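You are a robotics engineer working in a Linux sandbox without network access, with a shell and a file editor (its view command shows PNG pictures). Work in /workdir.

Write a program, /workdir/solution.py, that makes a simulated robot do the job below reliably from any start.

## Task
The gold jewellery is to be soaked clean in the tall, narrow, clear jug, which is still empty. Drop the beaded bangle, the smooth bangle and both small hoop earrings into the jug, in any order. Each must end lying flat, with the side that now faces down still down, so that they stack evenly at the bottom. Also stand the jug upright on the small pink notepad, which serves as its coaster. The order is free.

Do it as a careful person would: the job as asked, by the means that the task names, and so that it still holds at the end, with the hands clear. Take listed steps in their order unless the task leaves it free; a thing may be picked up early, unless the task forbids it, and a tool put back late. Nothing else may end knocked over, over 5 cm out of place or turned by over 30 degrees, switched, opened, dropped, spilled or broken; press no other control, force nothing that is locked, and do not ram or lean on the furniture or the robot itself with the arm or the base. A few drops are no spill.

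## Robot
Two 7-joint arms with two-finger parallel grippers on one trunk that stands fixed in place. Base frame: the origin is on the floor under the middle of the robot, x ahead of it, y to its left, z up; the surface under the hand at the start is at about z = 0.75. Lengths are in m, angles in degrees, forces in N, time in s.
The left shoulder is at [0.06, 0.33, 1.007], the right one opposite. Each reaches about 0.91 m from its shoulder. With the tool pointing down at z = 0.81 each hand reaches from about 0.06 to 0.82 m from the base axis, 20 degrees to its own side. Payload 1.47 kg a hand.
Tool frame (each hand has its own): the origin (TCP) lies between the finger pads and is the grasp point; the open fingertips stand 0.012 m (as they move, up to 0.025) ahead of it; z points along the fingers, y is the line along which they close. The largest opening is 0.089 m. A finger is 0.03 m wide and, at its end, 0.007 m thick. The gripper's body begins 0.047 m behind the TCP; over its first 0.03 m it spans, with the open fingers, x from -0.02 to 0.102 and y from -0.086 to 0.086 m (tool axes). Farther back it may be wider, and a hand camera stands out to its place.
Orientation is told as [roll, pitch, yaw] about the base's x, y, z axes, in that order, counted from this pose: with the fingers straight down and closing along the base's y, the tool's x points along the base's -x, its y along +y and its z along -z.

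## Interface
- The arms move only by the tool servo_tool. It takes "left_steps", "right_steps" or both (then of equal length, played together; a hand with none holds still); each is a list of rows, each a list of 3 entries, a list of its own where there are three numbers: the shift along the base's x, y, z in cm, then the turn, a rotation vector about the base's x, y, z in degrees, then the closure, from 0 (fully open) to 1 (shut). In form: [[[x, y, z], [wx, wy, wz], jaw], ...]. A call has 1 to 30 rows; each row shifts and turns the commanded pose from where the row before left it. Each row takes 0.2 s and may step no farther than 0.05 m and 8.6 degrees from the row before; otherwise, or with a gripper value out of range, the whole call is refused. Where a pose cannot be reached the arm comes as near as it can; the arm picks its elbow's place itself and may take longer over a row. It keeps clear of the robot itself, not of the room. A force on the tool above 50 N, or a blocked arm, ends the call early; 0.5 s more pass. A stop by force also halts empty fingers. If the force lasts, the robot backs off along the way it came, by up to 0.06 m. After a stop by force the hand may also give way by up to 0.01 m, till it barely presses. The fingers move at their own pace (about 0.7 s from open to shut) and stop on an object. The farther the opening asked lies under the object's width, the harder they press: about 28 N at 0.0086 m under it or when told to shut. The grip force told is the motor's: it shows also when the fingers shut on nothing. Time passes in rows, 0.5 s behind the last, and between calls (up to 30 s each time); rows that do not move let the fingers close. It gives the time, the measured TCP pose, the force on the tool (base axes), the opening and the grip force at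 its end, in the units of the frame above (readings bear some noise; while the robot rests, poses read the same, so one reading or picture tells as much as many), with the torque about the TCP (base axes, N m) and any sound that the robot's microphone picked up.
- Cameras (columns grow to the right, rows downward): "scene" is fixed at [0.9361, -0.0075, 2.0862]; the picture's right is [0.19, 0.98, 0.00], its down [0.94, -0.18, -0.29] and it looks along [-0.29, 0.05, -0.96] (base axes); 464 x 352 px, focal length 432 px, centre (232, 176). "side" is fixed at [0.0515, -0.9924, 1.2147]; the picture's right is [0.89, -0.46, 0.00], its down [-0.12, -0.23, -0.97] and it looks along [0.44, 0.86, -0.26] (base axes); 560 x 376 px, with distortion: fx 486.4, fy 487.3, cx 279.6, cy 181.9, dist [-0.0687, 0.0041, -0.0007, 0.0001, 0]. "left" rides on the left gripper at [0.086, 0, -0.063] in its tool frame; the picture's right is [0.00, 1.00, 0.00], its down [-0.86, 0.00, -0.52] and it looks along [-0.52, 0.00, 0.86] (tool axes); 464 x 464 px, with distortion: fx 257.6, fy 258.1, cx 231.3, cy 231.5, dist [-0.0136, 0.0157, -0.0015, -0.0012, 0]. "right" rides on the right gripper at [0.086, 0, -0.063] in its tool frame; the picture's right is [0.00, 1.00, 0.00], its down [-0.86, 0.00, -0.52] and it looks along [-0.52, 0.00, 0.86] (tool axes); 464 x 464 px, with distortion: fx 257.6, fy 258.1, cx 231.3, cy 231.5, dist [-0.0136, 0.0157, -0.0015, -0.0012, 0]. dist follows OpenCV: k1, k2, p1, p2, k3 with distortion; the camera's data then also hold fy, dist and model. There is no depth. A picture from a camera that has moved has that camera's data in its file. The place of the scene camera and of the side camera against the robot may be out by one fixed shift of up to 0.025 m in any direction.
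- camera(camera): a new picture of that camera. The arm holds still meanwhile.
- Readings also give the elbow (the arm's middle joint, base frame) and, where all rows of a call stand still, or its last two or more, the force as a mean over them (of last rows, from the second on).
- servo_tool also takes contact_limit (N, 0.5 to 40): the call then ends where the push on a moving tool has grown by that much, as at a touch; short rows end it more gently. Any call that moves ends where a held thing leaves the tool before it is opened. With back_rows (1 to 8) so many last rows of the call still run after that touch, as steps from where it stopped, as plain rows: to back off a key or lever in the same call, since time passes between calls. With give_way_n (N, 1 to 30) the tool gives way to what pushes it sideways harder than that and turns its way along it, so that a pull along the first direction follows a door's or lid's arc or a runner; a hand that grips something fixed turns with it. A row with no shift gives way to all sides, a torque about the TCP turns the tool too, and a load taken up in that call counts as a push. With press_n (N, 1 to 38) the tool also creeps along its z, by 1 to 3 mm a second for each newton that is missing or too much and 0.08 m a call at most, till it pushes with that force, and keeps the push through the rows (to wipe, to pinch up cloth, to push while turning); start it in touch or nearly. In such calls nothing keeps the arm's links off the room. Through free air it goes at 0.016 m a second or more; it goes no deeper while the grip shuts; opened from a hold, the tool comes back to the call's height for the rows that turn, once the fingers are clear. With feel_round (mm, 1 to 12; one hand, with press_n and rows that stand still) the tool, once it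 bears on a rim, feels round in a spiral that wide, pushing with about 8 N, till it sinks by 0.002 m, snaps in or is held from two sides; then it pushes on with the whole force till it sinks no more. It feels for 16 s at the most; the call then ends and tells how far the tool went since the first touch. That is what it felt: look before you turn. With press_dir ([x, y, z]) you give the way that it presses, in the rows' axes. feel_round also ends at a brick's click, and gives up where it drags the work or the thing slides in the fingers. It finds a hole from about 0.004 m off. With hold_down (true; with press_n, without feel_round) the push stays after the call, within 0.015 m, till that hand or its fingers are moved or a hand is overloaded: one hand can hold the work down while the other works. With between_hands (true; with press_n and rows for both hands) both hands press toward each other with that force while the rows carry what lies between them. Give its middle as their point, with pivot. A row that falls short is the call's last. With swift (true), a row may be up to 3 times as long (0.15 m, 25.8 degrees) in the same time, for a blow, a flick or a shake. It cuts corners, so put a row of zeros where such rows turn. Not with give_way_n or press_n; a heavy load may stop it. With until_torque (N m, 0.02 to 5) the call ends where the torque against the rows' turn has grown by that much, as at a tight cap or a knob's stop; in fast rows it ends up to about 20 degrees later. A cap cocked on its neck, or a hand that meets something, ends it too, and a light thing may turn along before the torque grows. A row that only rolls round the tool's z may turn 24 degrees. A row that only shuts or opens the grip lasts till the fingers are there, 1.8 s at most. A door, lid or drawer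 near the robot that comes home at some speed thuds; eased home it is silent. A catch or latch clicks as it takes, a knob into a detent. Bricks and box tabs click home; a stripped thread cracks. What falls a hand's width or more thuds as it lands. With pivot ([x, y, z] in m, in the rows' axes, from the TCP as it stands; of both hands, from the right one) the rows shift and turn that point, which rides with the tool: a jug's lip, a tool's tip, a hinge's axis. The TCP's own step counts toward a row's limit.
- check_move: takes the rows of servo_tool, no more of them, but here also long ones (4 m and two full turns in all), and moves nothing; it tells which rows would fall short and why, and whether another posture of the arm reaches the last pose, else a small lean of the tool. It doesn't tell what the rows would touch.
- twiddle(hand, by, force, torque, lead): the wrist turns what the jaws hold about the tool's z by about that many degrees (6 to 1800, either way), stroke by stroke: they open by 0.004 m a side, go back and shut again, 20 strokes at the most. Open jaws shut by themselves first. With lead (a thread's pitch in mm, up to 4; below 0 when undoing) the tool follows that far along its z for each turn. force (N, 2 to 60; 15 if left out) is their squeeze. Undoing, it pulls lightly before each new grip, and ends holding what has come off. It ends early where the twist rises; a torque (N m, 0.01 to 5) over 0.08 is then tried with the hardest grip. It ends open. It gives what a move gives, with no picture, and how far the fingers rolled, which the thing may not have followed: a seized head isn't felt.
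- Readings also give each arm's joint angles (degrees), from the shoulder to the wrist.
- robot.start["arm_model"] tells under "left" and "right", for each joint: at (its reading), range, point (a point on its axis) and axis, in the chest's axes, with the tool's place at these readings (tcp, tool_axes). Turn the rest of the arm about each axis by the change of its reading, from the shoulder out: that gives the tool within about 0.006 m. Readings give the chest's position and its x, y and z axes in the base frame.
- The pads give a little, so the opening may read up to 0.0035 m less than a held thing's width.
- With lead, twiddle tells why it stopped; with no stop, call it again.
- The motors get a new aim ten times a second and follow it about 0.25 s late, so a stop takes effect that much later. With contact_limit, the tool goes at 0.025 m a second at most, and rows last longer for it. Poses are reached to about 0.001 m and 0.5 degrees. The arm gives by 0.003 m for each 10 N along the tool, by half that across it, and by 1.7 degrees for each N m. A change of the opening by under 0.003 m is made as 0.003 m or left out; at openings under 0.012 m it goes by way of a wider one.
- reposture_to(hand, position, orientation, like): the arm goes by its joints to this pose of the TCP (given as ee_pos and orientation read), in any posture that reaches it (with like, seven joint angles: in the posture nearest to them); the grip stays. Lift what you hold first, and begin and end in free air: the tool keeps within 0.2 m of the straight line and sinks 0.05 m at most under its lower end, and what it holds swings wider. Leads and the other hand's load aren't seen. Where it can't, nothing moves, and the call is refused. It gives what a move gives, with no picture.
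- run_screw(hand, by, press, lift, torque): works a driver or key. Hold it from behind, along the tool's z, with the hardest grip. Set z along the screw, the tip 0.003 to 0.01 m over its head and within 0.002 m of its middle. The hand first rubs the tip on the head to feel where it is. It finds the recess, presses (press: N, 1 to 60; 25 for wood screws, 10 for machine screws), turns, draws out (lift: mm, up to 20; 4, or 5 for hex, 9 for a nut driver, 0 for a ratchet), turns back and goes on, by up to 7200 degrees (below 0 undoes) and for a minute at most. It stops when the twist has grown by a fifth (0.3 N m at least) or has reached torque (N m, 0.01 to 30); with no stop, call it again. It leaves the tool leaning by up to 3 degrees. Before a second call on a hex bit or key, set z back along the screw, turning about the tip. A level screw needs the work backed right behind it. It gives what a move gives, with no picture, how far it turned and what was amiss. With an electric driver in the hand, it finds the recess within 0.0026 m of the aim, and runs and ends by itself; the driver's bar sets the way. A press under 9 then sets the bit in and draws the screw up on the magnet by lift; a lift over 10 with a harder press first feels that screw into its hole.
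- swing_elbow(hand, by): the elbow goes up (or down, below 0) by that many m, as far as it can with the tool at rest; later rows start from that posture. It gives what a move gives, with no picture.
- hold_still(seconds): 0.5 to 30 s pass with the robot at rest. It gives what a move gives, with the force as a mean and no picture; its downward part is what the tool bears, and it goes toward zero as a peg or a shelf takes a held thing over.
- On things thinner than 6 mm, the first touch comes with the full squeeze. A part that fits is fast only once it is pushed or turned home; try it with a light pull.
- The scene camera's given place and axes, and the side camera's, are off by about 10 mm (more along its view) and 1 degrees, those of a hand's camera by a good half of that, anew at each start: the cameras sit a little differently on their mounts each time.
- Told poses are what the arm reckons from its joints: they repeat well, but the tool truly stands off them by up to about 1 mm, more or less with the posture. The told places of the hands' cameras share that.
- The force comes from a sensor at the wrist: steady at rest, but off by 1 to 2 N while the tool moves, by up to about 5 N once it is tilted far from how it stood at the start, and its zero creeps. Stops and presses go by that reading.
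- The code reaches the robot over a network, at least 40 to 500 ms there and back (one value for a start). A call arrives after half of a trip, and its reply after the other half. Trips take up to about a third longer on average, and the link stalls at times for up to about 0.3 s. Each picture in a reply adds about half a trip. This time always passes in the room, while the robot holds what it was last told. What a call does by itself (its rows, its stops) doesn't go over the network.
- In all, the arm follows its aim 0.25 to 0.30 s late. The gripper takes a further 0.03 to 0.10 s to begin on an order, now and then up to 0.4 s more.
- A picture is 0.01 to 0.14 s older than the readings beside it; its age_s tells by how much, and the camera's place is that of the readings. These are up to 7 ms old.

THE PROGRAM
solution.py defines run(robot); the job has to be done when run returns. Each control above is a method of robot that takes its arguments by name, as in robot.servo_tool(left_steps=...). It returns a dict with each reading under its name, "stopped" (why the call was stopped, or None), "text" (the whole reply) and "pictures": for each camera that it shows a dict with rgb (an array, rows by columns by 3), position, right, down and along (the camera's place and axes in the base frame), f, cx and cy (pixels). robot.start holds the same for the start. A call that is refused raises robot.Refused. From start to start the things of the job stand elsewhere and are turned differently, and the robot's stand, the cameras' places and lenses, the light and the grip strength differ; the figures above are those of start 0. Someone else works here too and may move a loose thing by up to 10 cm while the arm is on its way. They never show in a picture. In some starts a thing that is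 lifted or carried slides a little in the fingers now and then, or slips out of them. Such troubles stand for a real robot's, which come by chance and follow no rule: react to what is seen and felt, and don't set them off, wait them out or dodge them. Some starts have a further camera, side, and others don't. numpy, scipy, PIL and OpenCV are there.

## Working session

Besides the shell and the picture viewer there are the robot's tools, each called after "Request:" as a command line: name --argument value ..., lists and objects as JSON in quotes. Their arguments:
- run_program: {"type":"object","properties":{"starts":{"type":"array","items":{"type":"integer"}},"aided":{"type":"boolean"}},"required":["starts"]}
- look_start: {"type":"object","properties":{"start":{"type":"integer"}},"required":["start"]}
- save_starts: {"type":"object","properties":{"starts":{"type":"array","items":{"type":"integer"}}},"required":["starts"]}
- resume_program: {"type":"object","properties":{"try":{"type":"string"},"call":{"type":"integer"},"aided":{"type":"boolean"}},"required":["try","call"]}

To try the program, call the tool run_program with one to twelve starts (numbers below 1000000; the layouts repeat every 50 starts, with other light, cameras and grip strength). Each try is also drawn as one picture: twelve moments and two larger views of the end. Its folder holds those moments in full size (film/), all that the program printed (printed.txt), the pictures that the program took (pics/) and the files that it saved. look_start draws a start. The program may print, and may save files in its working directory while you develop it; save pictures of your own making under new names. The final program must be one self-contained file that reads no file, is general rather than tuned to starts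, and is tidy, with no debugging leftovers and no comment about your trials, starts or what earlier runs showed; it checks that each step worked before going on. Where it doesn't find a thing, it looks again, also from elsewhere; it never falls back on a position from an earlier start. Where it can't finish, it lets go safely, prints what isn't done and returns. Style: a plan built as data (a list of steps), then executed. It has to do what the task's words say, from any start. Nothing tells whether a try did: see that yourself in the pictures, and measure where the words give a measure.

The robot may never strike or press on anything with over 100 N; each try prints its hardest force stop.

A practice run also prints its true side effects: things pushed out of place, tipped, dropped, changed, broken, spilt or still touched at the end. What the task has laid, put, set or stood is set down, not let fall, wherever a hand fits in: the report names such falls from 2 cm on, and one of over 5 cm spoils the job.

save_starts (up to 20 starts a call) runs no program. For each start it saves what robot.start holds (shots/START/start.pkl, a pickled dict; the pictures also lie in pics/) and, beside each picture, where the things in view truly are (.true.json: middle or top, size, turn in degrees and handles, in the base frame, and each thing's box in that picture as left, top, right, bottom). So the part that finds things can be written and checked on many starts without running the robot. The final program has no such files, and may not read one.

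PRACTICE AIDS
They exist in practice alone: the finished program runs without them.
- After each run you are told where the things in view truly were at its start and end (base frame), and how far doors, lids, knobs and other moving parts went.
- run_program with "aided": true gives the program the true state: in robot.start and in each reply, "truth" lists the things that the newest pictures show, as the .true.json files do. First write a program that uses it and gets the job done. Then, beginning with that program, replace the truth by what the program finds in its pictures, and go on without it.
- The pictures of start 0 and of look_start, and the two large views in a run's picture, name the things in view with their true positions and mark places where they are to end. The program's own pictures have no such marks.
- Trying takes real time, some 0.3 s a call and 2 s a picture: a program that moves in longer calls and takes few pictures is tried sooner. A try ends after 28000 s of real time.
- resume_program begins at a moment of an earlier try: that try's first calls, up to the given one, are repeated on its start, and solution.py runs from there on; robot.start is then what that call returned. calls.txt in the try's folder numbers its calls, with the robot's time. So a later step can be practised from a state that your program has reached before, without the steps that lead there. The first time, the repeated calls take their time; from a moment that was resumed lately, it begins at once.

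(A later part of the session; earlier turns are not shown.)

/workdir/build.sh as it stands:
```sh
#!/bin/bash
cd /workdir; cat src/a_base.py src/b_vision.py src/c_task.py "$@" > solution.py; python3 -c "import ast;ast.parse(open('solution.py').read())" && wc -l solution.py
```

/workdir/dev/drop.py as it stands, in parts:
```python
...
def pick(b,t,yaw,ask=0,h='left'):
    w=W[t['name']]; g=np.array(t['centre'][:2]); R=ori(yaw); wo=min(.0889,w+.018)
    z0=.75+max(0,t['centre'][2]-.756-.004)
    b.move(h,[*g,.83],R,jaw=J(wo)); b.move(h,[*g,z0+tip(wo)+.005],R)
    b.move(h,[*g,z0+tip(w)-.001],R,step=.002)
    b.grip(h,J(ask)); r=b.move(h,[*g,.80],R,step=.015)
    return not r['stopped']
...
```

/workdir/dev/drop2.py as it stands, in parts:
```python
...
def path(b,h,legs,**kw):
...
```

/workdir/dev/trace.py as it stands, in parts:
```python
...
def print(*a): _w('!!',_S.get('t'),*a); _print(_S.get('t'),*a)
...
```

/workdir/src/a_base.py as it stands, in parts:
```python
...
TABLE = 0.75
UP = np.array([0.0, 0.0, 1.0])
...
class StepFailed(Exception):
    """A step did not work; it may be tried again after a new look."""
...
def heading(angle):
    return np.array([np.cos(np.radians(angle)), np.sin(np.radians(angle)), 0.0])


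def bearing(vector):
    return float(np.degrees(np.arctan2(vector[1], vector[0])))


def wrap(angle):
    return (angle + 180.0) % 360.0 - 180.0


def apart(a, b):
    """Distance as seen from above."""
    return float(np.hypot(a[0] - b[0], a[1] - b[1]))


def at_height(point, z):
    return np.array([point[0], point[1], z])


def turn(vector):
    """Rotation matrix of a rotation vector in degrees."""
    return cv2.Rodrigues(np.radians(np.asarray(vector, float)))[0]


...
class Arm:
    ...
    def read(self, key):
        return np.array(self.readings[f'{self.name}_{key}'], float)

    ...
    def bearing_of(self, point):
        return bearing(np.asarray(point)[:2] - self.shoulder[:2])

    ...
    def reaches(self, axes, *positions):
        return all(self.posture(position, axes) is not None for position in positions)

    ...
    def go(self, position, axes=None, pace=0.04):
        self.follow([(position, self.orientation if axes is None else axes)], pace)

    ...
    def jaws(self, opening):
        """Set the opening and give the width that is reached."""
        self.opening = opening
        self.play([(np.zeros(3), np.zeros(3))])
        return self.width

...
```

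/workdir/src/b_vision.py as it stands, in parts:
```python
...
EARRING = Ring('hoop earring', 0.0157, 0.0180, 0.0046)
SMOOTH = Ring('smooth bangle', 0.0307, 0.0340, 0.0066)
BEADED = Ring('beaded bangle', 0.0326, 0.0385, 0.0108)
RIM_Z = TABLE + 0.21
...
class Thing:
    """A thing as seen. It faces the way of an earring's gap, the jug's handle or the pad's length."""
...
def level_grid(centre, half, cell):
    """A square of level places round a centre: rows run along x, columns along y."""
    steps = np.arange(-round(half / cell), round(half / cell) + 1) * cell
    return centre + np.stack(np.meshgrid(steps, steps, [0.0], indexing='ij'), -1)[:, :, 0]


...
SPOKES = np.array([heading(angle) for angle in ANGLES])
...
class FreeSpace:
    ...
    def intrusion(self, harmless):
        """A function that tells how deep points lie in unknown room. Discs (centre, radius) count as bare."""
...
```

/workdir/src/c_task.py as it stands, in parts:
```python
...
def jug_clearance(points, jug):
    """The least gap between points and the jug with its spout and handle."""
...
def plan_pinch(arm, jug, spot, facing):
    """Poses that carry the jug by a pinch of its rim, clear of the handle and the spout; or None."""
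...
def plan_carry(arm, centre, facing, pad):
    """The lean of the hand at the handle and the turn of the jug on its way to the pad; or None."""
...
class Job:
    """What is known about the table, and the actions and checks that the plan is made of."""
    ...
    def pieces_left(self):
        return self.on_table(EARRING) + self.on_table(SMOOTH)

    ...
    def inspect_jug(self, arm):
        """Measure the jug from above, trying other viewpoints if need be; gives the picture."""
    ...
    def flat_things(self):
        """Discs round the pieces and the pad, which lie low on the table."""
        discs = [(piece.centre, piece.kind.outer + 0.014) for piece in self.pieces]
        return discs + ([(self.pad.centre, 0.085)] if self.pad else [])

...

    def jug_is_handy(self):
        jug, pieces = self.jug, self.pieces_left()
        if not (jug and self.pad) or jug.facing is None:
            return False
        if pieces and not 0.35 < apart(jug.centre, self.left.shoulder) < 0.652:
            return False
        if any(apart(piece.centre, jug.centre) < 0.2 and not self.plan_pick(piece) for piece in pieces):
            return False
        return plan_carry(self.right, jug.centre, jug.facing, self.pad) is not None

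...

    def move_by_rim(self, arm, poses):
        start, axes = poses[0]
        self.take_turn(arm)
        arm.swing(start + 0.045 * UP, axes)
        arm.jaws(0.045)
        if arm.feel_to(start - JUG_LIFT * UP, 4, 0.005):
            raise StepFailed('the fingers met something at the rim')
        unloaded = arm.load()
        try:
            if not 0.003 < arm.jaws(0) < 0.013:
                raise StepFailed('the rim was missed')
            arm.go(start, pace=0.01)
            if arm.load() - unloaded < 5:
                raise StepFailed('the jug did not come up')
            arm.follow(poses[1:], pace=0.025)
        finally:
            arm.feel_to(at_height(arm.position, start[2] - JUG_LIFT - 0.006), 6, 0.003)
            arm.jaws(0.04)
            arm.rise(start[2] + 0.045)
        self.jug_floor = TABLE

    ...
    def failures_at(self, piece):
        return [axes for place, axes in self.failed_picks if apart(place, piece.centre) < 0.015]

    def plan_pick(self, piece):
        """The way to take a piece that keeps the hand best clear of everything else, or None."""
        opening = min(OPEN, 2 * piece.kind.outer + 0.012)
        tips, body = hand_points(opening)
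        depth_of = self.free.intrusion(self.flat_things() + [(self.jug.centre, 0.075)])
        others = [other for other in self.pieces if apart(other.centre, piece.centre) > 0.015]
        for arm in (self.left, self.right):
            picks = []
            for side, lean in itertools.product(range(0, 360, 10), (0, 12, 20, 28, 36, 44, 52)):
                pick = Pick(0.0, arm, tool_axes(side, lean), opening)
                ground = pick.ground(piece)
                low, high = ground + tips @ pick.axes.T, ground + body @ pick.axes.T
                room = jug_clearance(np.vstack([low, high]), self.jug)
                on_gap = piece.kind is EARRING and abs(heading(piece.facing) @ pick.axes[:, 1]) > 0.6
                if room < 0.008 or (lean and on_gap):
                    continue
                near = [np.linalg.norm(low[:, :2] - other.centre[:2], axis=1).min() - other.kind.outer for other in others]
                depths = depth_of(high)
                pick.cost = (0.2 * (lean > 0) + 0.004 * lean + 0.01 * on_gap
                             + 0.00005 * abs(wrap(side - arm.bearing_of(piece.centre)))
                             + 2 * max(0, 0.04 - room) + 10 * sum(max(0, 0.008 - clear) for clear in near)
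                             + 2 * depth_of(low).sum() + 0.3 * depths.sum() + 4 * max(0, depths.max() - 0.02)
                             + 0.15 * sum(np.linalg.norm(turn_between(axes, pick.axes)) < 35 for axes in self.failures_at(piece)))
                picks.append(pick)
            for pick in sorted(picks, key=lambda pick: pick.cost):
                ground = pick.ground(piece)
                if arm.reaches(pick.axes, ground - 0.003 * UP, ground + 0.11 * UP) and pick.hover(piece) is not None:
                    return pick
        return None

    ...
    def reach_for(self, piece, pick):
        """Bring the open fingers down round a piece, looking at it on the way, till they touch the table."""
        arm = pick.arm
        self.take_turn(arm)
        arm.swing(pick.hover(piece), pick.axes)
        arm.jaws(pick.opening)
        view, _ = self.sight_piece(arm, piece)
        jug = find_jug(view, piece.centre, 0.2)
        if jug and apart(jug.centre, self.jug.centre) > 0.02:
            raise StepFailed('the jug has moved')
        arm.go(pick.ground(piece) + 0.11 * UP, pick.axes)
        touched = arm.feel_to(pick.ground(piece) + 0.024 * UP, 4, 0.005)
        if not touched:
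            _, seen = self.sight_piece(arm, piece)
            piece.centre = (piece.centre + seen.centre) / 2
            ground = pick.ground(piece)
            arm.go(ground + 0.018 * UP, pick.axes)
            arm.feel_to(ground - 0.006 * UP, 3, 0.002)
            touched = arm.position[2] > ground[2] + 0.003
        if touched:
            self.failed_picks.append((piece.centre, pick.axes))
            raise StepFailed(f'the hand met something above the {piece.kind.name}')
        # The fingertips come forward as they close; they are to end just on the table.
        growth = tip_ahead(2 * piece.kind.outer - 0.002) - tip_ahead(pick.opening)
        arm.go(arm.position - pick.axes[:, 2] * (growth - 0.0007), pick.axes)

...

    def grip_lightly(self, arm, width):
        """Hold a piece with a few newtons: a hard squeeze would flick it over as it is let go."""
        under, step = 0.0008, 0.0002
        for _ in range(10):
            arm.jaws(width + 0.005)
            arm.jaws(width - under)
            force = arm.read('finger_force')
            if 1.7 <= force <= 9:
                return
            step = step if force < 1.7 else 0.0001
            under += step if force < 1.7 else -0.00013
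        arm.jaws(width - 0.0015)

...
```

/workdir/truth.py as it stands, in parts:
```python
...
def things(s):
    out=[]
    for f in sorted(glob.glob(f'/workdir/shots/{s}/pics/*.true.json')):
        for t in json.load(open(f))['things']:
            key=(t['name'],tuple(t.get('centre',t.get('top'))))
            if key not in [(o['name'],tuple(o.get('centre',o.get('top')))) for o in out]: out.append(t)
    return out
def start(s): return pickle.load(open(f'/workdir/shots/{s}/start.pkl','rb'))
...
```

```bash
_wrap(Job,'inspect_jug',_insp)
def _pick(j,piece,pick):
    _w('pick',piece.kind.name,piece.centre[:2].round(3),pick.arm.name,f'side {bearing(pick.axes[:,0]):.0f} lean {np.degrees(np.arcsin(pick.axes[2,0])):.0f} cost {pick.cost:.3f} t',_S['t'])
_wrap(Job,'reach_for',before=_pick)
def _sight(j,r,arm,piece):
    v,s=r; t=_near(piece.centre)
    _w('  sight',*(('ba',_mm((piece.centre-t['centre'])[:2]),'seen',_mm((s.centre-t['centre'])[:2]),round(wrap(s.facing-t['yaw'])) if piece.kind is EARRING else '','tilt',t['tilt']) if t else ()),s.kind.name[:2],f'q{s.quality:.2f}',f'post {post_side(v,s):.3f}' if piece.kind is EARRING else '')
_wrap(Job,'sight_piece',_sight)
def _gl0(j,piece,pick): _S['g']=[]
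def _jaws(arm,w,o):
    if 'g' in _S and o<w+.001: _S['g'].append(f"{w*1000:.1f}/{float(arm.read('finger_force')):.1f}")
_wrap(Arm,'jaws',_jaws)
_wrap(Job,'feel_width',before=_gl0)
_wrap(Job,'grip_lightly',lambda j,r,arm,p:_w('  grip',*_S.pop('g'),'z',arm.position[2],'Fz',arm.read('contact_force')[2]))
def _held(j,r,arm,piece,grip,most):
    t=_near(r[1]); jg=_jug()
    _w('  held t',_S['t'],f"F {float(arm.read('finger_force')):.1f} off",_mm((r[1]-arm.position-arm.orientation@grip)@arm.orientation),*(('err',_mm(r[1]-t['centre']),'true tilt',t['tilt'],'from jug',_mm((np.array(t['centre'])-jg[0])) if jg else '') if t else ()))
_wrap(Job,'see_held',_held)
def _inside():
    jg=_jug()
    if not jg: return ''
    return ' '.join(f"{n[0]}({_mm((np.array(t['centre'])-jg[0])[:2])},{(t['centre'][2]-.758)*1000:.0f})t{t['tilt']}" for n in _N.values() for t in _T.get(n,[]) if apart(t['centre'],jg[0])<.06)
_wrap(Job,'dropped',lambda j,r,k:_w('dropped',r,'t',_S['t'],_inside()))
_wrap(Job,'grip_handle',lambda j,r,arm,g,a:_w('handle w',arm.width,'off',_mm(arm.position-g),'F',arm.read('finger_force'),'unloaded',r))
def _load(arm,r):
    if arm.name=='right' and arm.opening==0:
        j=_T.get('water jug',[{}])[0]
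        _w(f"  load t {_S['t']} {r:.1f} w {arm.width*1000:.1f} tq",(arm.read('ft_torque')@arm.orientation).round(2),'true tilt',j.get('tilt'),j.get('centre'))
_wrap(Arm,'load',_load)
def _feel(arm,r,*a,**k):
    if arm.name=='right' and arm.opening==0: _w('  down',r,arm.position[2])
_wrap(Arm,'feel_to',_feel)
def _stands(j,r):
    jg=_jug(); _w('stands',r,'t',_S['t'],'floor',j.jug_floor,*(('jug-pad',_mm((jg[0]-_T['spiral notepad'][0]['centre'])[:2]),'tilt',jg[2]) if jg and 'spiral notepad' in _T else ()),_inside())
_wrap(Job,'stands_on_pad',_stands)
_run=run; _print=print
def print(*a): _w('!!',_S.get('t'),*a); _print(_S.get('t'),*a)
def run(robot):
    _truth(robot.start)
    try: _run(robot)
    except _Cap: print('CAP')
    _w('elbow',_S['elbow'],'cpu',round(_time.process_time()))
    if 'truth' in robot.start: _print([l for l in _LOG if l.startswith('stands')][-1:])
E
./build.sh dev/trace.py
cat > dev/p1.py <<'E'
import sys,glob,time,pickle; sys.path[:0]=['/workdir','/workdir/dev']
from vis import load
from truth import things,start
exec(open('src/a_base.py').read()+open('src/b_vision.py').read()+open('src/c_task.py').read())
for s in [0,1,3,7,11,17,18,22,25,31,34,4]:
    class R: start=start(s)
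    j=Job(R); fs=[f for f in sorted(glob.glob(f'runs/027_start{s}/pics/*.png')) if '000_' not in f][:6]
    if s==0:
        for n,e,sd,l in LOOKOUTS: A=tool_axes(sd,l); p=getattr(j,n).posture(np.array(e)-A@CAMERA_AT,A); print(n,e,None if p is None else p.round())
    for f in fs: j.take_in(View(load(f),j.cameras.mounts['left' if 'left' in f else 'right']))
    j.cameras.calibrate(); t=time.time()
    if not j.pad: j.pad=Thing('pad',np.array([t for t in things(s) if t['name']=='spiral notepad'][0]['centre']))
    h=j.jug_is_handy(); line=f'{s} found {j.all_found()} handy {h} {j.jug.centre[:2].round(2)} {j.jug.facing:.0f} {time.time()-t:.1f}s'; t=time.time()
    if not h:
        j.inspect_jug=lambda *a:None; j.move_by_rim=lambda arm,p:print('  rim',arm.name,len(p),np.degrees(np.arcsin(p[0][1][2,0])).round(),end=' ')
        try: j.stage_jug(); line+=f' -> {j.jug.centre[:2].round(2)} {j.jug.facing:.0f} {time.time()-t:.1f}s {j.jug_is_handy()}'
        except StepFailed as e: line+=str(e)
    print(line); t=time.time(); line='    '
    for p in j.on_table(EARRING)+j.on_table(SMOOTH):
        k=j.plan_pick(p); line+=f'{p.kind.name[0]}{p.centre[:2].round(2)} '+(f'{k.arm.name[0]} {bearing(k.axes[:,0]):.0f}/{np.degrees(np.arcsin(k.axes[2,0])):.0f} c{k.cost:.2f}; ' if k else 'None ')
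    print(line,f'{time.time()-t:.1f}s')
E
python3 dev/p1.py
```

```text
1351 solution.py
left (0.52, 0.04, 1.4) [ 39.  -8.  -0.  81. -12.  78.  24.]
left (0.5, 0.02, 1.2) [ 22.   7.   0.  84.  12.  87. -83.]
left (0.52, 0.3, 1.2) [ 19.  -2.  -0.  94. -12.  89.  99.]
left (0.29, 0.05, 1.28) [  31.   -3.   -0.   84.   18.  113. -124.]
right (0.66, -0.1, 1.3) [ 24.   2.   0.  91. -10.  54.  18.]
left (0.62, 0.08, 1.2) [ 25.  -5.   0. 119. -16.  25.  23.]
right (0.42, -0.22, 1.32) [ 42.  -8.   0.  85. -25. 111. 104.]
right (0.7, -0.25, 1.25) [ 12.   2.   0.  98. -17.  48.  29.]
  rim right 8 0.0 0 found True handy False [ 0.65 -0.12] 5 0.0s -> [ 0.58 -0.03] -130 0.4s True
    h[0.42 0.13] l 20/0 c0.10; h[0.51 0.31] l -30/0 c0.01; b[0.64 0.21] l -140/0 c0.08; s[0.42 0.28] l 20/0 c0.18;  0.8s
1 found True handy True [0.37 0.09] -45 0.3s
    h[0.4  0.22] l 100/0 c0.05; h[0.24 0.15] l 30/0 c0.43; b[0.47 0.33] l -140/0 c0.11; s[0.29 0.37] l 130/12 c0.55;  1.9s
  rim right 5 0.0 3 found True handy False [ 0.6  -0.18] -62 0.0s -> [ 0.52 -0.09] -132 0.2s True
    h[0.65 0.08] l -20/0 c0.00; h[0.64 0.28] l -90/0 c0.25; b[0.64 0.19] l -110/0 c0.01; s[0.46 0.28] l -70/0 c0.18;  0.8s
  rim right 9 0.0 7 found True handy False [ 0.26 -0.01] 80 0.3s -> [ 0.52 -0.09] -132 1.2s True
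    h[0.47 0.12] l -40/0 c0.00; h[0.39 0.13] l -20/0 c0.00; b[0.43 0.23] l -10/0 c0.00; s[0.27 0.34] l 160/12 c0.59;  2.0s
  rim right 5 0.0 11 found True handy False [ 0.61 -0.17] 177 0.0s -> [ 0.48 -0.13] -105 0.4s True
    h[ 0.39 -0.03] l 0/0 c0.34; h[0.65 0.2 ] l -110/0 c0.12; s[0.56 0.08] l -30/0 c0.00; s[0.56 0.2 ] l -20/0 c0.00;  0.8s
  rim right 3 0.0 17 found True handy False [0.44 0.08] -138 0.4s -> [ 0.52 -0.03] -127 1.1s True
    h[0.63 0.24] l -100/0 c0.11; h[0.53 0.33] l -100/0 c0.03; s[0.53 0.22] l -10/0 c0.00; b[0.62 0.32] l -130/0 c0.32;  1.3s
  rim right 3 0.0 18 found True handy False [ 0.69 -0.17] -94 0.0s -> [ 0.54 -0.07] -132 0.3s True
    h[0.57 0.15] l -20/0 c0.00; h[0.73 0.25] l 160/0 c0.41; b[0.67 0.27] l -160/0 c0.31; s[0.45 0.19] l -20/0 c0.18;  1.3s
  rim right 2 0.0 22 found True handy False [0.61 0.05] -140 0.8s -> [0.54 0.01] -125 1.9s True
    h[0.76 0.02] l 30/28 c0.32; h[0.51 0.3 ] l -70/0 c0.02; b[0.62 0.24] l -120/0 c0.15; s[0.4  0.28] l -60/0 c0.31;  1.5s
  rim right 8 0.0 25 found True handy False [ 0.59 -0.05] 108 0.0s -> [ 0.54 -0.07] -132 0.2s True
    h[ 0.45 -0.01] l -0/52 c0.55; h[0.52 0.34] l 20/0 c0.11; b[0.6  0.15] l -20/0 c0.00; s[0.42 0.28] l 20/0 c0.20;  0.9s
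  rim right 9 0.0 31 found True handy False [0.43 0.06] 94 0.0s -> [0.46 0.05] -116 0.3s True
    h[0.49 0.27] l -10/0 c0.00; h[0.86 0.14] l -30/36 c0.60; b[0.59 0.3 ] l -140/0 c0.17; s[0.47 0.36] l -70/0 c0.10;  1.4s
  rim right 8 0.0 34 found True handy False [ 0.39 -0.15] -8 0.0s -> [ 0.54 -0.07] -132 0.2s True
    h[0.61 0.16] l -20/0 c0.00; h[0.37 0.38] l -110/0 c0.22; b[0.41 0.25] l -10/0 c0.00; s[0.26 0.36] l 170/12 c0.67;  2.3s
  rim right 4 15.0 4 found True handy False [0.66 0.05] -175 0.0s -> [ 0.58 -0.03] -130 0.2s True
    h[0.68 0.25] l -150/0 c0.33; h[0.37 0.23] l 0/0 c0.29; s[0.48 0.2 ] l -20/0 c0.00; b[0.6  0.22] l -120/0 c0.02;  1.1s
```

```bash
cd /workdir; python3 - <<'E'
c=open('src/c_task.py').read()
i=c.index('    def jug_is_handy'); j=c.index('    def move_by_rim')
c=c[:i]+'''    def room_at_pieces(self, jug):
        """The gap between a jug and each of the pieces that are still on the table."""
        return np.array([jug_clearance(piece.centre[None], jug) for piece in self.pieces_left()] + [1])

    def jug_is_handy(self):
        jug = self.jug
        if not (jug and self.pad) or jug.facing is None:
            return False
        if self.pieces_left() and not 0.35 < apart(jug.centre, self.left.shoulder) < 0.652:
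            return False
        return self.room_at_pieces(jug).min() > 0.069 and plan_carry(self.right, jug.centre, jug.facing, self.pad) is not None

    def places_for_jug(self):
        """Bare places within the left hand's reach, with the handle toward the right hand; the best first."""
        depth_of = self.free.intrusion(self.flat_things() + [(self.jug.centre, 0.13)])
        places = []
        for spot in level_grid(np.array([0.52, -0.03, RIM_Z]), 0.2, 0.02).reshape(-1, 3):
            if not 0.42 < apart(spot, self.left.shoulder) < 0.64 or apart(spot, self.pad.centre) < 0.14:
                continue
            if depth_of(at_height(spot, TABLE) + 0.085 * SPOKES[::6]).max() > 0.012:
                continue
            way = np.linspace(self.jug.centre, spot, 8)
            crossing = sum(max(0, 0.06 + radius - min(apart(step, centre) for step in way))
                           for centre, radius in self.flat_things())
            cost = crossing + 0.1 * apart(spot, self.jug.centre) + 0.5 * max(0, 0.55 - apart(spot, self.right.shoulder))
            for askew in (20, 50, 0, 80):
                place = Thing('jug', spot, wrap(self.right.bearing_of(spot) + 180 + askew))
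                room = self.room_at_pieces(place)
                if room.min() > 0.04:
                    places.append((cost + np.maximum(0.15 - room, 0).sum() + (room.min() < 0.078) + 0.0003 * abs(askew - 20), place))
        return [place for _, place in sorted(places, key=lambda entry: entry[0])]

    def stage_jug(self):
        """Unless it stands well, set the jug where it can be filled and then taken by its handle."""
        if self.jug_is_handy():
            return
        if self.pad is None:
            raise StepFailed('the notepad was not found')
        self.inspect_jug(self.right)
        if self.jug_is_handy():
            return
        places = self.places_for_jug()
        for place in places[:24] + places[24::8]:
            outward = heading(place.facing)
            if all(plan_carry(self.right, place.centre + off * outward, place.facing, self.pad) for off in (-0.012, 0.012)):
                for arm in (self.right, self.left):
                    poses = plan_pinch(arm, self.jug, place.centre, place.facing)
                    if poses:
                        self.move_by_rim(arm, poses)
                        self.jug = place
                        self.inspect_jug(arm)
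                        return
        raise StepFailed('there is no way to move the jug to a free place')

'''+c[j:]
c=c.replace('''pick.cost = (0.2 * (lean > 0) + 0.004 * lean + 0.01 * on_gap''','''pick.cost = ((lean > 0) * (0.8 - 0.3 * len(failures)) + 0.004 * lean + 0.01 * on_gap''')
c=c.replace("for axes in self.failures_at(piece)))","for axes in failures))")
c=c.replace('''        others = [other for other in self.pieces if apart(other.centre, piece.centre) > 0.015]
''','''        others = [other for other in self.pieces if apart(other.centre, piece.centre) > 0.015]
        failures = self.failures_at(piece)
''')
open('src/c_task.py','w').write(c)
E
cat > dev/p2.py <<'E'
import sys,glob,time,pickle; sys.path[:0]=['/workdir','/workdir/dev']
from truth import things,start
exec(open('src/a_base.py').read()+open('src/b_vision.py').read()+open('src/c_task.py').read())
K={'hoop earring':EARRING,'plain bangle':SMOOTH,'beaded bangle':BEADED}
rng=np.random.default_rng(int(sys.argv[1]))
for s in range(40):
    class R: start=start(s)
    j=Job(R); T=things(s)
    j.free.intrusion=lambda h:(lambda p:np.zeros(p.shape[:-1]))
    j.pieces=[Thing(K[t['name']],np.array(t['centre']),t['yaw']) for t in T if t['name'] in K]
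    t=[t for t in T if t['name']=='water jug'][0]; j.jug=Thing('jug',at_height(t['centre'],RIM_Z)-.024*heading(t['yaw']),t['yaw'])
    j.pad=Thing('pad',np.array([t for t in T if t['name']=='spiral notepad'][0]['centre']))
    if int(sys.argv[1]):
        th=[j.jug,j.jug,j.pad][rng.integers(3)]; th.centre=th.centre+.09*heading(rng.uniform(0,360)); j.jug.facing=rng.uniform(-180,180)
    t=time.time(); h=j.jug_is_handy(); line=f'{s} {h} {j.jug.centre[:2].round(2)} {j.jug.facing:.0f} pad {j.pad.centre[:2].round(2)} R{apart(j.pad.centre,j.right.shoulder):.3f}'
    if not h:
        j.inspect_jug=lambda *a:None; A=[]; j.move_by_rim=lambda arm,p:A.append(arm.name[0])
        try: j.stage_jug(); line+=f' {A}-> {j.jug.centre[:2].round(2)} {j.jug.facing:.0f} {time.time()-t:.1f}s {j.jug_is_handy()}'
        except StepFailed as e: line+=f' {e} {time.time()-t:.1f}s'
    line+=f' room {j.room_at_pieces(j.jug).min():.3f} '
    for p in j.pieces:
        k=j.plan_pick(p)
        if not k or k.cost>.07: line+=f'{p.kind.name[0]}{p.centre[:2].round(2)} '+(f'{k.arm.name[0]} {bearing(k.axes[:,0]):.0f}/{np.degrees(np.arcsin(k.axes[2,0])):.0f} c{k.cost:.2f}; ' if k else 'None ')
    print(line)
E
python3 dev/p2.py 0
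```

```text
0 False [ 0.65 -0.12] 5 pad [ 0.91 -0.13] R0.878 ['r']-> [ 0.58 -0.03] -130 0.8s True room 0.169 
1 False [0.37 0.09] -45 pad [0.78 0.11] R0.843 ['r']-> [0.5  0.03] -121 0.5s True room 0.156 s[0.29 0.37] l -80/12 c0.85; 
2 True [ 0.38 -0.09] -10 pad [0.79 0.01] R0.809 room 0.201 
3 False [ 0.6  -0.18] -61 pad [ 0.89 -0.15] R0.851 ['r']-> [ 0.52 -0.09] -132 0.5s True room 0.148 
4 False [0.66 0.05] -175 pad [ 0.9  -0.12] R0.862 ['r']-> [ 0.6  -0.01] -129 0.5s True room 0.168 
5 False [0.63 0.04] 37 pad [ 0.64 -0.16] R0.609 ['r']-> [0.6  0.01] -128 1.1s True room 0.154 
6 True [0.42 0.  ] -96 pad [0.6  0.06] R0.668 room 0.102 
7 False [ 0.26 -0.01] 80 pad [ 0.78 -0.04] R0.776 ['r']-> [ 0.54 -0.09] -133 0.8s True room 0.160 s[0.27 0.34] l -130/12 c0.85; 
8 False [ 0.68 -0.12] -5 pad [ 0.89 -0.14] R0.855 ['r']-> [ 0.54 -0.09] -133 0.4s True room 0.106 
9 True [0.49 0.05] -51 pad [ 0.81 -0.03] R0.804 room 0.111 
10 False [0.55 0.05] 0 pad [ 0.61 -0.12] R0.586 ['r']-> [ 0.48 -0.05] -126 0.3s True room 0.143 
11 False [ 0.61 -0.17] 177 pad [0.87 0.09] R0.911 ['r']-> [ 0.5  -0.13] -106 0.8s True room 0.087 
12 False [ 0.67 -0.07] 151 pad [ 0.88 -0.05] R0.866 ['r']-> [ 0.54 -0.07] -132 0.4s True room 0.160 
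13 False [0.63 0.  ] -86 pad [0.85 0.02] R0.863 ['r']-> [ 0.6  -0.01] -129 0.4s True room 0.157 
14 False [ 0.55 -0.03] -1 pad [0.82 0.02] R0.839 ['r']-> [ 0.54 -0.09] -133 0.5s True room 0.145 
15 False [ 0.65 -0.07] -74 pad [0.86 0.05] R0.886 ['r']-> [ 0.58 -0.03] -130 0.3s True room 0.149 
16 False [0.48 0.01] -2 pad [ 0.75 -0.17] R0.713 ['r']-> [ 0.52 -0.03] -127 0.3s True room 0.153 
17 False [0.44 0.08] -137 pad [0.83 0.12] R0.893 ['r']-> [ 0.52 -0.01] -125 0.6s True room 0.165 
18 False [ 0.7  -0.17] -93 pad [ 0.84 -0.01] R0.843 ['r']-> [ 0.54 -0.07] -132 0.3s True room 0.162 
19 False [ 0.57 -0.08] 151 pad [ 0.79 -0.03] R0.788 ['r']-> [ 0.58 -0.03] -130 0.3s True room 0.116 
20 False [ 0.55 -0.05] 79 pad [ 0.79 -0.02] R0.793 ['r']-> [ 0.54 -0.07] -132 0.3s True room 0.164 
21 False [ 0.57 -0.03] 34 pad [ 0.8  -0.02] R0.797 ['r']-> [ 0.56 -0.03] -129 0.8s True room 0.172 
22 False [0.61 0.05] -140 pad [ 0.83 -0.2 ] R0.784 ['r']-> [0.54 0.03] -123 0.5s True room 0.155 h[0.76 0.02] l 30/28 c0.92; 
23 False [ 0.59 -0.09] -158 pad [ 0.86 -0.17] R0.813 ['r']-> [ 0.54 -0.09] -133 0.3s True room 0.145 
24 False [ 0.6  -0.06] -70 pad [ 0.84 -0.13] R0.806 ['r']-> [ 0.58 -0.03] -130 0.4s True room 0.176 
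25 False [ 0.59 -0.05] 108 pad [ 0.88 -0.01] R0.885 ['r']-> [ 0.6  -0.01] -129 0.7s True room 0.085 
26 False [ 0.36 -0.13] -3 pad [0.76 0.11] R0.825 ['r']-> [ 0.54 -0.07] -132 0.4s True room 0.159 
27 False [ 0.54 -0.14] -15 pad [0.79 0.  ] R0.804 ['r']-> [ 0.54 -0.09] -133 0.4s True room 0.139 
28 False [ 0.55 -0.12] -121 pad [0.84 0.07] R0.875 ['r']-> [ 0.48 -0.15] -137 0.4s True room 0.141 
29 False [ 0.56 -0.  ] 38 pad [ 0.8  -0.03] R0.801 ['r']-> [ 0.54 -0.05] -130 0.6s True room 0.148 
30 False [ 0.54 -0.15] 12 pad [0.74 0.02] R0.763 ['r']-> [ 0.56 -0.05] -131 0.8s True room 0.152 
31 False [0.44 0.06] 95 pad [ 0.62 -0.05] R0.629 ['r']-> [0.46 0.05] -116 0.5s True room 0.159 h[0.86 0.14] l -30/36 c0.94; 
32 False [ 0.48 -0.19] 49 pad [ 0.82 -0.04] R0.812 ['r']-> [ 0.6  -0.01] -129 0.8s True room 0.149 
33 True [ 0.61 -0.02] 117 pad [0.79 0.05] R0.826 room 0.105 
34 False [ 0.39 -0.15] -7 pad [0.76 0.14] R0.848 ['r']-> [ 0.54 -0.05] -130 0.6s True room 0.152 s[0.25 0.36] l 170/12 c0.86; 
35 True [ 0.46 -0.1 ] 128 pad [0.83 0.08] R0.873 room 0.137 
36 False [ 0.53 -0.12] 13 pad [ 0.76 -0.18] R0.721 ['r']-> [ 0.54 -0.05] -130 0.5s True room 0.192 
37 True [ 0.43 -0.12] -124 pad [ 0.66 -0.13] R0.635 room 0.294 
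38 True [ 0.59 -0.02] -94 pad [ 0.78 -0.13] R0.750 room 0.098 
39 False [ 0.53 -0.13] 41 pad [ 0.87 -0.15] R0.827 ['r']-> [ 0.56 -0.05] -131 0.6s True room 0.086 
```

```bash
cd /workdir; python3 - <<'E'
c=open('src/c_task.py').read()
old=c[c.index("        arm = pick.arm\n        for way in (1, -2, 1.5, 0):"):c.index("    def grip_lightly")]
new='''        arm = pick.arm
        for way in (1, -1, -1, 0):
            width = arm.jaws(0)
            if not -0.008 < width - 2 * piece.kind.outer < 0.005:
                self.failed_picks.append((piece.centre, pick.axes))
                raise StepFailed(f'the fingers missed the {piece.kind.name}')
            turned = turn(way * (10 if width < 0.066 else 14) * UP) @ pick.axes
            if piece.kind is not SMOOTH or 0.0645 < width < 0.0671 or not way:
                break
            if arm.reaches(turned, arm.position, arm.position + 0.11 * UP):
                arm.jaws(0.076)
                arm.go(arm.position, turned)
                pick.axes = turned
        return width

'''
c=c.replace(old,new)
open('src/c_task.py','w').write(c)
E
./build.sh dev/trace.py; grep -h "pick smooth" runs/031_start{1,34}/trace.txt; python3 dev/p2.py 1 | grep -v "True room 0.[012][0-9][0-9] $"
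```

```text
1361 solution.py
pick smooth bangle [0.286 0.372] left side -30 lean -10 cost 0.182 t 98.3
pick smooth bangle [0.253 0.365] left side -15 lean -20 cost 0.295 t 311.7
pick smooth bangle [0.259 0.391] left side -0 lean -10 cost 0.276 t 371.2
pick smooth bangle [0.259 0.391] left side -0 lean -10 cost 0.277 t 422.0
1 True [0.46 0.07] -68 pad [0.78 0.11] R0.843 room 0.106 s[0.29 0.37] l -80/12 c0.85; 
2 True [ 0.38 -0.09] -33 pad [ 0.83 -0.07] R0.818 room 0.201 
5 True [0.63 0.04] -71 pad [ 0.66 -0.24] R0.611 room 0.143 
6 True [0.48 0.07] -35 pad [0.6  0.06] R0.668 room 0.079 
7 False [0.29 0.08] -86 pad [ 0.78 -0.04] R0.776 ['r']-> [ 0.54 -0.09] -133 0.4s True room 0.160 s[0.27 0.34] l -130/12 c0.85; 
9 True [0.49 0.05] 166 pad [ 0.9  -0.04] R0.884 room 0.111 
11 False [ 0.61 -0.17] 169 pad [0.92 0.16] R0.989 there is no way to move the jug to a free place 11.0s room 0.158 
12 False [ 0.74 -0.01] 44 pad [ 0.88 -0.05] R0.866 there is no way to move the jug to a free place 22.2s room 0.181 
21 True [ 0.57 -0.03] -111 pad [ 0.83 -0.11] R0.796 room 0.170 
22 False [ 0.66 -0.02] 130 pad [ 0.83 -0.2 ] R0.784 ['r']-> [ 0.54 -0.01] -126 0.3s True room 0.157 h[0.76 0.02] l 30/28 c0.92; 
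31 False [ 0.48 -0.02] 139 pad [ 0.62 -0.05] R0.629 ['r']-> [0.48 0.03] -119 0.7s True room 0.177 h[0.86 0.14] l -30/36 c0.94; 
34 False [ 0.43 -0.23] -121 pad [0.76 0.14] R0.848 ['r']-> [ 0.54 -0.05] -130 0.3s True room 0.152 s[0.25 0.36] l 170/12 c0.86; 
35 True [ 0.4  -0.04] -66 pad [0.83 0.08] R0.873 room 0.111 
37 True [ 0.43 -0.12] -86 pad [ 0.75 -0.12] R0.721 room 0.294 
```

Request:
run_program --starts '[7,22,34,18]' --aided true

```text
start 7: the program ran to its end; ended at 761 s after 220 calls; force stops 0; side effects: none; picture: runs/036_start7/film.png
truly, at the start (base frame, m): beaded bangle middle [0.425, 0.234, 0.755], turned -132.0 degrees; jug top [0.262, -0.006, 0.758], turned 80.0 degrees; plain bangle middle [0.266, 0.338, 0.753], turned 27.0 degrees; hoop earring middle [0.466, 0.121, 0.752], turned -74.0 degrees; hoop earring middle [0.393, 0.133, 0.752], turned -167.0 degrees; water jug middle [0.266, 0.018, 0.855], turned 80.0 degrees; spiral notepad middle [0.78, -0.041, 0.754], turned -154.0 degrees; trinket dish middle [0.493, 0.415, 0.759], turned 0.0 degrees; scented candle middle [0.618, 0.297, 0.806], turned -40.0 degrees; scented candle middle [0.662, 0.392, 0.806], turned 0.0 degrees; round tray middle [0.675, 0.338, 0.757], turned 0.0 degrees; scented candle middle [0.715, 0.318, 0.8], turned -75.0 degrees; orchid vase middle [0.797, 0.298, 0.997], turned 0.0 degrees
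truly, at the end (base frame, m): beaded bangle middle [0.425, 0.234, 0.755], turned -132.0 degrees; jug top [0.262, -0.006, 0.758], turned 80.0 degrees; plain bangle middle [0.266, 0.338, 0.753], turned 27.0 degrees; hoop earring middle [0.466, 0.121, 0.752], turned -74.0 degrees; hoop earring middle [0.393, 0.133, 0.752], turned -167.0 degrees; water jug middle [0.266, 0.018, 0.855], turned 80.0 degrees; spiral notepad middle [0.78, -0.041, 0.754], turned -154.0 degrees; soft leather tie belt middle [0.657, -0.362, 0.768], its own corners [[0.644, -0.378, 0.779], [0.669, -0.347, 0.776], [0.662, -0.343, 0.754], [0.637, -0.373, 0.754]], 8% lying open
truly, parts that move: notebook cover turns from 178 (shut) to 0 (open) degrees: 0 at the start, 0 to 0 on the way, 0 at the end; jewellery box lid turns from 0 (shut) to 105 (open) degrees: -0 at the start, -0 to -0 on the way, -0 at the end
286.8 bring the jug within reach: the jug was not found
349.4 bring the jug within reach: the jug was not found
422.0 bring the jug within reach: the jug was not found
496.7 bring the jug within reach: the jug was not found
576.8 bring the jug within reach: the jug was not found
576.8 drop the first hoop earring into the jug: the jug was not found
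576.8 drop the first hoop earring into the jug: the jug was not found
663.6 drop the first hoop earring into the jug: the jug was not found
663.6 drop the first hoop earring into the jug: the jug was not found
761.3 CAP
[]

start 22: the program ran to its end; ended at 753 s after 331 calls; force stops 0; side effects: jug is still touched; picture: runs/036_start22/film.png
truly, at the start (base frame, m): beaded bangle middle [0.618, 0.243, 0.755], turned -127.0 degrees; jug top [0.605, 0.052, 0.758], turned -140.0 degrees; plain bangle middle [0.401, 0.278, 0.753], turned -167.0 degrees; hoop earring middle [0.759, 0.022, 0.752], turned -120.0 degrees; hoop earring middle [0.507, 0.304, 0.752], turned 177.0 degrees; water jug middle [0.587, 0.037, 0.855], turned -140.0 degrees; spiral notepad middle [0.834, -0.202, 0.754], turned -179.0 degrees; trinket dish middle [0.643, 0.365, 0.759], turned 0.0 degrees
truly, at the end (base frame, m): beaded bangle middle [0.781, -0.17, 0.782], turned -148.0 degrees; jug top [0.779, -0.169, 0.768], turned -141.0 degrees; plain bangle middle [0.781, -0.168, 0.774], turned -170.0 degrees; hoop earring middle [0.776, 0.02, 0.752], turned -125.0 degrees; hoop earring middle [0.75, -0.157, 0.771], turned 160.0 degrees; water jug middle [0.763, -0.182, 0.866], turned -141.0 degrees; spiral notepad middle [0.834, -0.202, 0.754], turned -179.0 degrees; soft leather tie belt middle [0.807, -0.412, 0.768], its own corners [[0.794, -0.428, 0.779], [0.819, -0.397, 0.776], [0.812, -0.393, 0.754], [0.787, -0.423, 0.754]], 8% lying open; notebook cover middle [0.49, -0.473, 0.757], turned to 0.0 degrees (shut 178.0, open 0.0); spare wooden hanger middle [1.001, -0.51, 0.754], turned 90.0 degrees; old swing tag middle [0.83, -0.58, 0.75],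 turned 15.0 degrees; green pen middle [0.513, -0.564, 0.763], turned -1.0 degrees; jewellery box lid middle [0.719, -0.65, 0.804], turned to -0.0 degrees (shut 0.0, open 105.0)
truly, parts that move: notebook cover turns from 178 (shut) to 0 (open) degrees: 0 at the start, 0 to 0 on the way, 0 at the end; jewellery box lid turns from 0 (shut) to 105 (open) degrees: -0 at the start, -0 to -0 on the way, -0 at the end
44.3 bring the jug within reach: the rim was missed
180.4 drop the first hoop earring into the jug: the hand met something above the hoop earring
276.3 drop the second hoop earring into the jug: the fingers missed the hoop earring
326.7 drop the second hoop earring into the jug: the left arm fell short: out of reach
380.6 drop the second hoop earring into the jug: the left arm fell short: out of reach
436.0 drop the second hoop earring into the jug: the left arm fell short: out of reach
500.9 drop the second hoop earring into the jug: the left arm fell short: stopped in row 1 (left hand): the arm was blocked (hand on something outside); the commanded pose is now the measured one
548.5 drop the smooth bangle into the jug: the smooth bangle slipped
752.8 CAP
[]

start 34: the program ran to its end; ended at 253 s after 171 calls; force stops 0; side effects: none; picture: runs/036_start34/film.png
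truly, at the start (base frame, m): beaded bangle middle [0.413, 0.246, 0.755], turned -19.0 degrees; jug top [0.388, -0.148, 0.758], turned -7.0 degrees; plain bangle middle [0.254, 0.365, 0.753], turned -146.0 degrees; hoop earring middle [0.609, 0.155, 0.752], turned -165.0 degrees; hoop earring middle [0.377, 0.382, 0.752], turned -137.0 degrees; water jug middle [0.412, -0.151, 0.855], turned -7.0 degrees; spiral notepad middle [0.763, 0.144, 0.754], turned 178.0 degrees; scented candle middle [0.618, 0.297, 0.806], turned -40.0 degrees; trinket dish middle [0.493, 0.415, 0.759], turned 0.0 degrees; scented candle middle [0.662, 0.392, 0.806], turned 0.0 degrees; round tray middle [0.675, 0.338, 0.757], turned 0.0 degrees; scented candle middle [0.715, 0.318, 0.8], turned -75.0 degrees; orchid vase middle [0.797, 0.298, 0.997], turned 0.0 degrees
truly, at the end (base frame, m): beaded bangle middle [0.768, 0.149, 0.783], turned -19.0 degrees; jug top [0.764, 0.145, 0.767], turned -123.0 degrees; plain bangle middle [0.766, 0.149, 0.774], turned -121.0 degrees; hoop earring middle [0.734, 0.139, 0.769], turned -156.0 degrees; hoop earring middle [0.79, 0.152, 0.769], turned 10.0 degrees; water jug middle [0.751, 0.124, 0.864], turned -123.0 degrees; spiral notepad middle [0.763, 0.144, 0.754], turned 178.0 degrees; green pen middle [0.363, -0.514, 0.763], turned -1.0 degrees; notebook cover middle [0.34, -0.423, 0.757], turned to 0.0 degrees (shut 178.0, open 0.0); open notebook middle [0.34, -0.575, 0.755], turned 0.0 degrees; ribbon marker middle [0.205, -0.496, 0.733]
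truly, parts that move: notebook cover turns from 178 (shut) to 0 (open) degrees: 0 at the start, 0 to 0 on the way, 0 at the end; jewellery box lid turns from 0 (shut) to 105 (open) degrees: -0 at the start, -0 to -0 on the way, -0 at the end
252.7 Done.
['stands True t 249.4 floor 0.759 jug-pad 1,0 tilt 0 h(-30,-5,11)t0 h(26,8,11)t0 p(2,5,16)t0 b(4,5,25)t0']

start 18: the program ran to its end; ended at 754 s after 376 calls; force stops 0; side effects: jug is still touched; picture: runs/036_start18/film.png
truly, at the start (base frame, m): beaded bangle middle [0.672, 0.275, 0.755], turned 0.0 degrees; jug top [0.696, -0.168, 0.758], turned -93.0 degrees; plain bangle middle [0.453, 0.191, 0.753], turned -128.0 degrees; hoop earring middle [0.727, 0.25, 0.752], turned 0.0 degrees; hoop earring middle [0.572, 0.154, 0.752], turned 158.0 degrees; water jug middle [0.695, -0.192, 0.855], turned -93.0 degrees; spiral notepad middle [0.839, -0.008, 0.754], turned -166.0 degrees; trinket dish middle [0.693, 0.365, 0.759], turned 0.0 degrees; scented candle middle [0.818, 0.247, 0.806], turned -40.0 degrees; scented candle middle [0.862, 0.342, 0.806], turned 0.0 degrees
truly, at the end (base frame, m): beaded bangle middle [0.745, -0.022, 0.783], turned -9.0 degrees; jug top [0.743, -0.022, 0.769], turned -132.0 degrees; plain bangle middle [0.745, -0.021, 0.774], turned -134.0 degrees; hoop earring middle [0.722, 0.249, 0.752], turned -1.0 degrees; hoop earring middle [0.71, -0.031, 0.773], turned -168.0 degrees; water jug middle [0.729, -0.036, 0.867], turned -132.0 degrees; spiral notepad middle [0.839, -0.008, 0.754], turned -166.0 degrees; scented candle middle [0.818, 0.247, 0.806], turned -40.0 degrees; soft leather tie belt middle [0.857, -0.412, 0.768], its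 own corners [[0.844, -0.428, 0.779], [0.869, -0.397, 0.776], [0.862, -0.393, 0.754], [0.837, -0.423, 0.754]], 8% lying open; scented candle middle [0.915, 0.268, 0.8], turned -75.0 degrees; round tray middle [0.875, 0.288, 0.757], turned 0.0 degrees
truly, parts that move: notebook cover turns from 178 (shut) to 0 (open) degrees: 0 at the start, 0 to 0 on the way, 0 at the end
77.8 drop the first hoop earring into the jug: the hand met something above the hoop earring
139.4 drop the first hoop earring into the jug: the jug has moved
220.6 drop the second hoop earring into the jug: the hand met something above the hoop earring
267.4 drop the second hoop earring into the jug: the hand met something above the hoop earring
345.5 drop the second hoop earring into the jug: the jug has moved
410.3 drop the second hoop earring into the jug: the jug has moved
487.2 drop the second hoop earring into the jug: the jug has moved
564.0 drop the beaded bangle into the jug: the hand met something above the beaded bangle
624.7 drop the beaded bangle into the jug: the hand met something above the beaded bangle
753.9 CAP
[]
```

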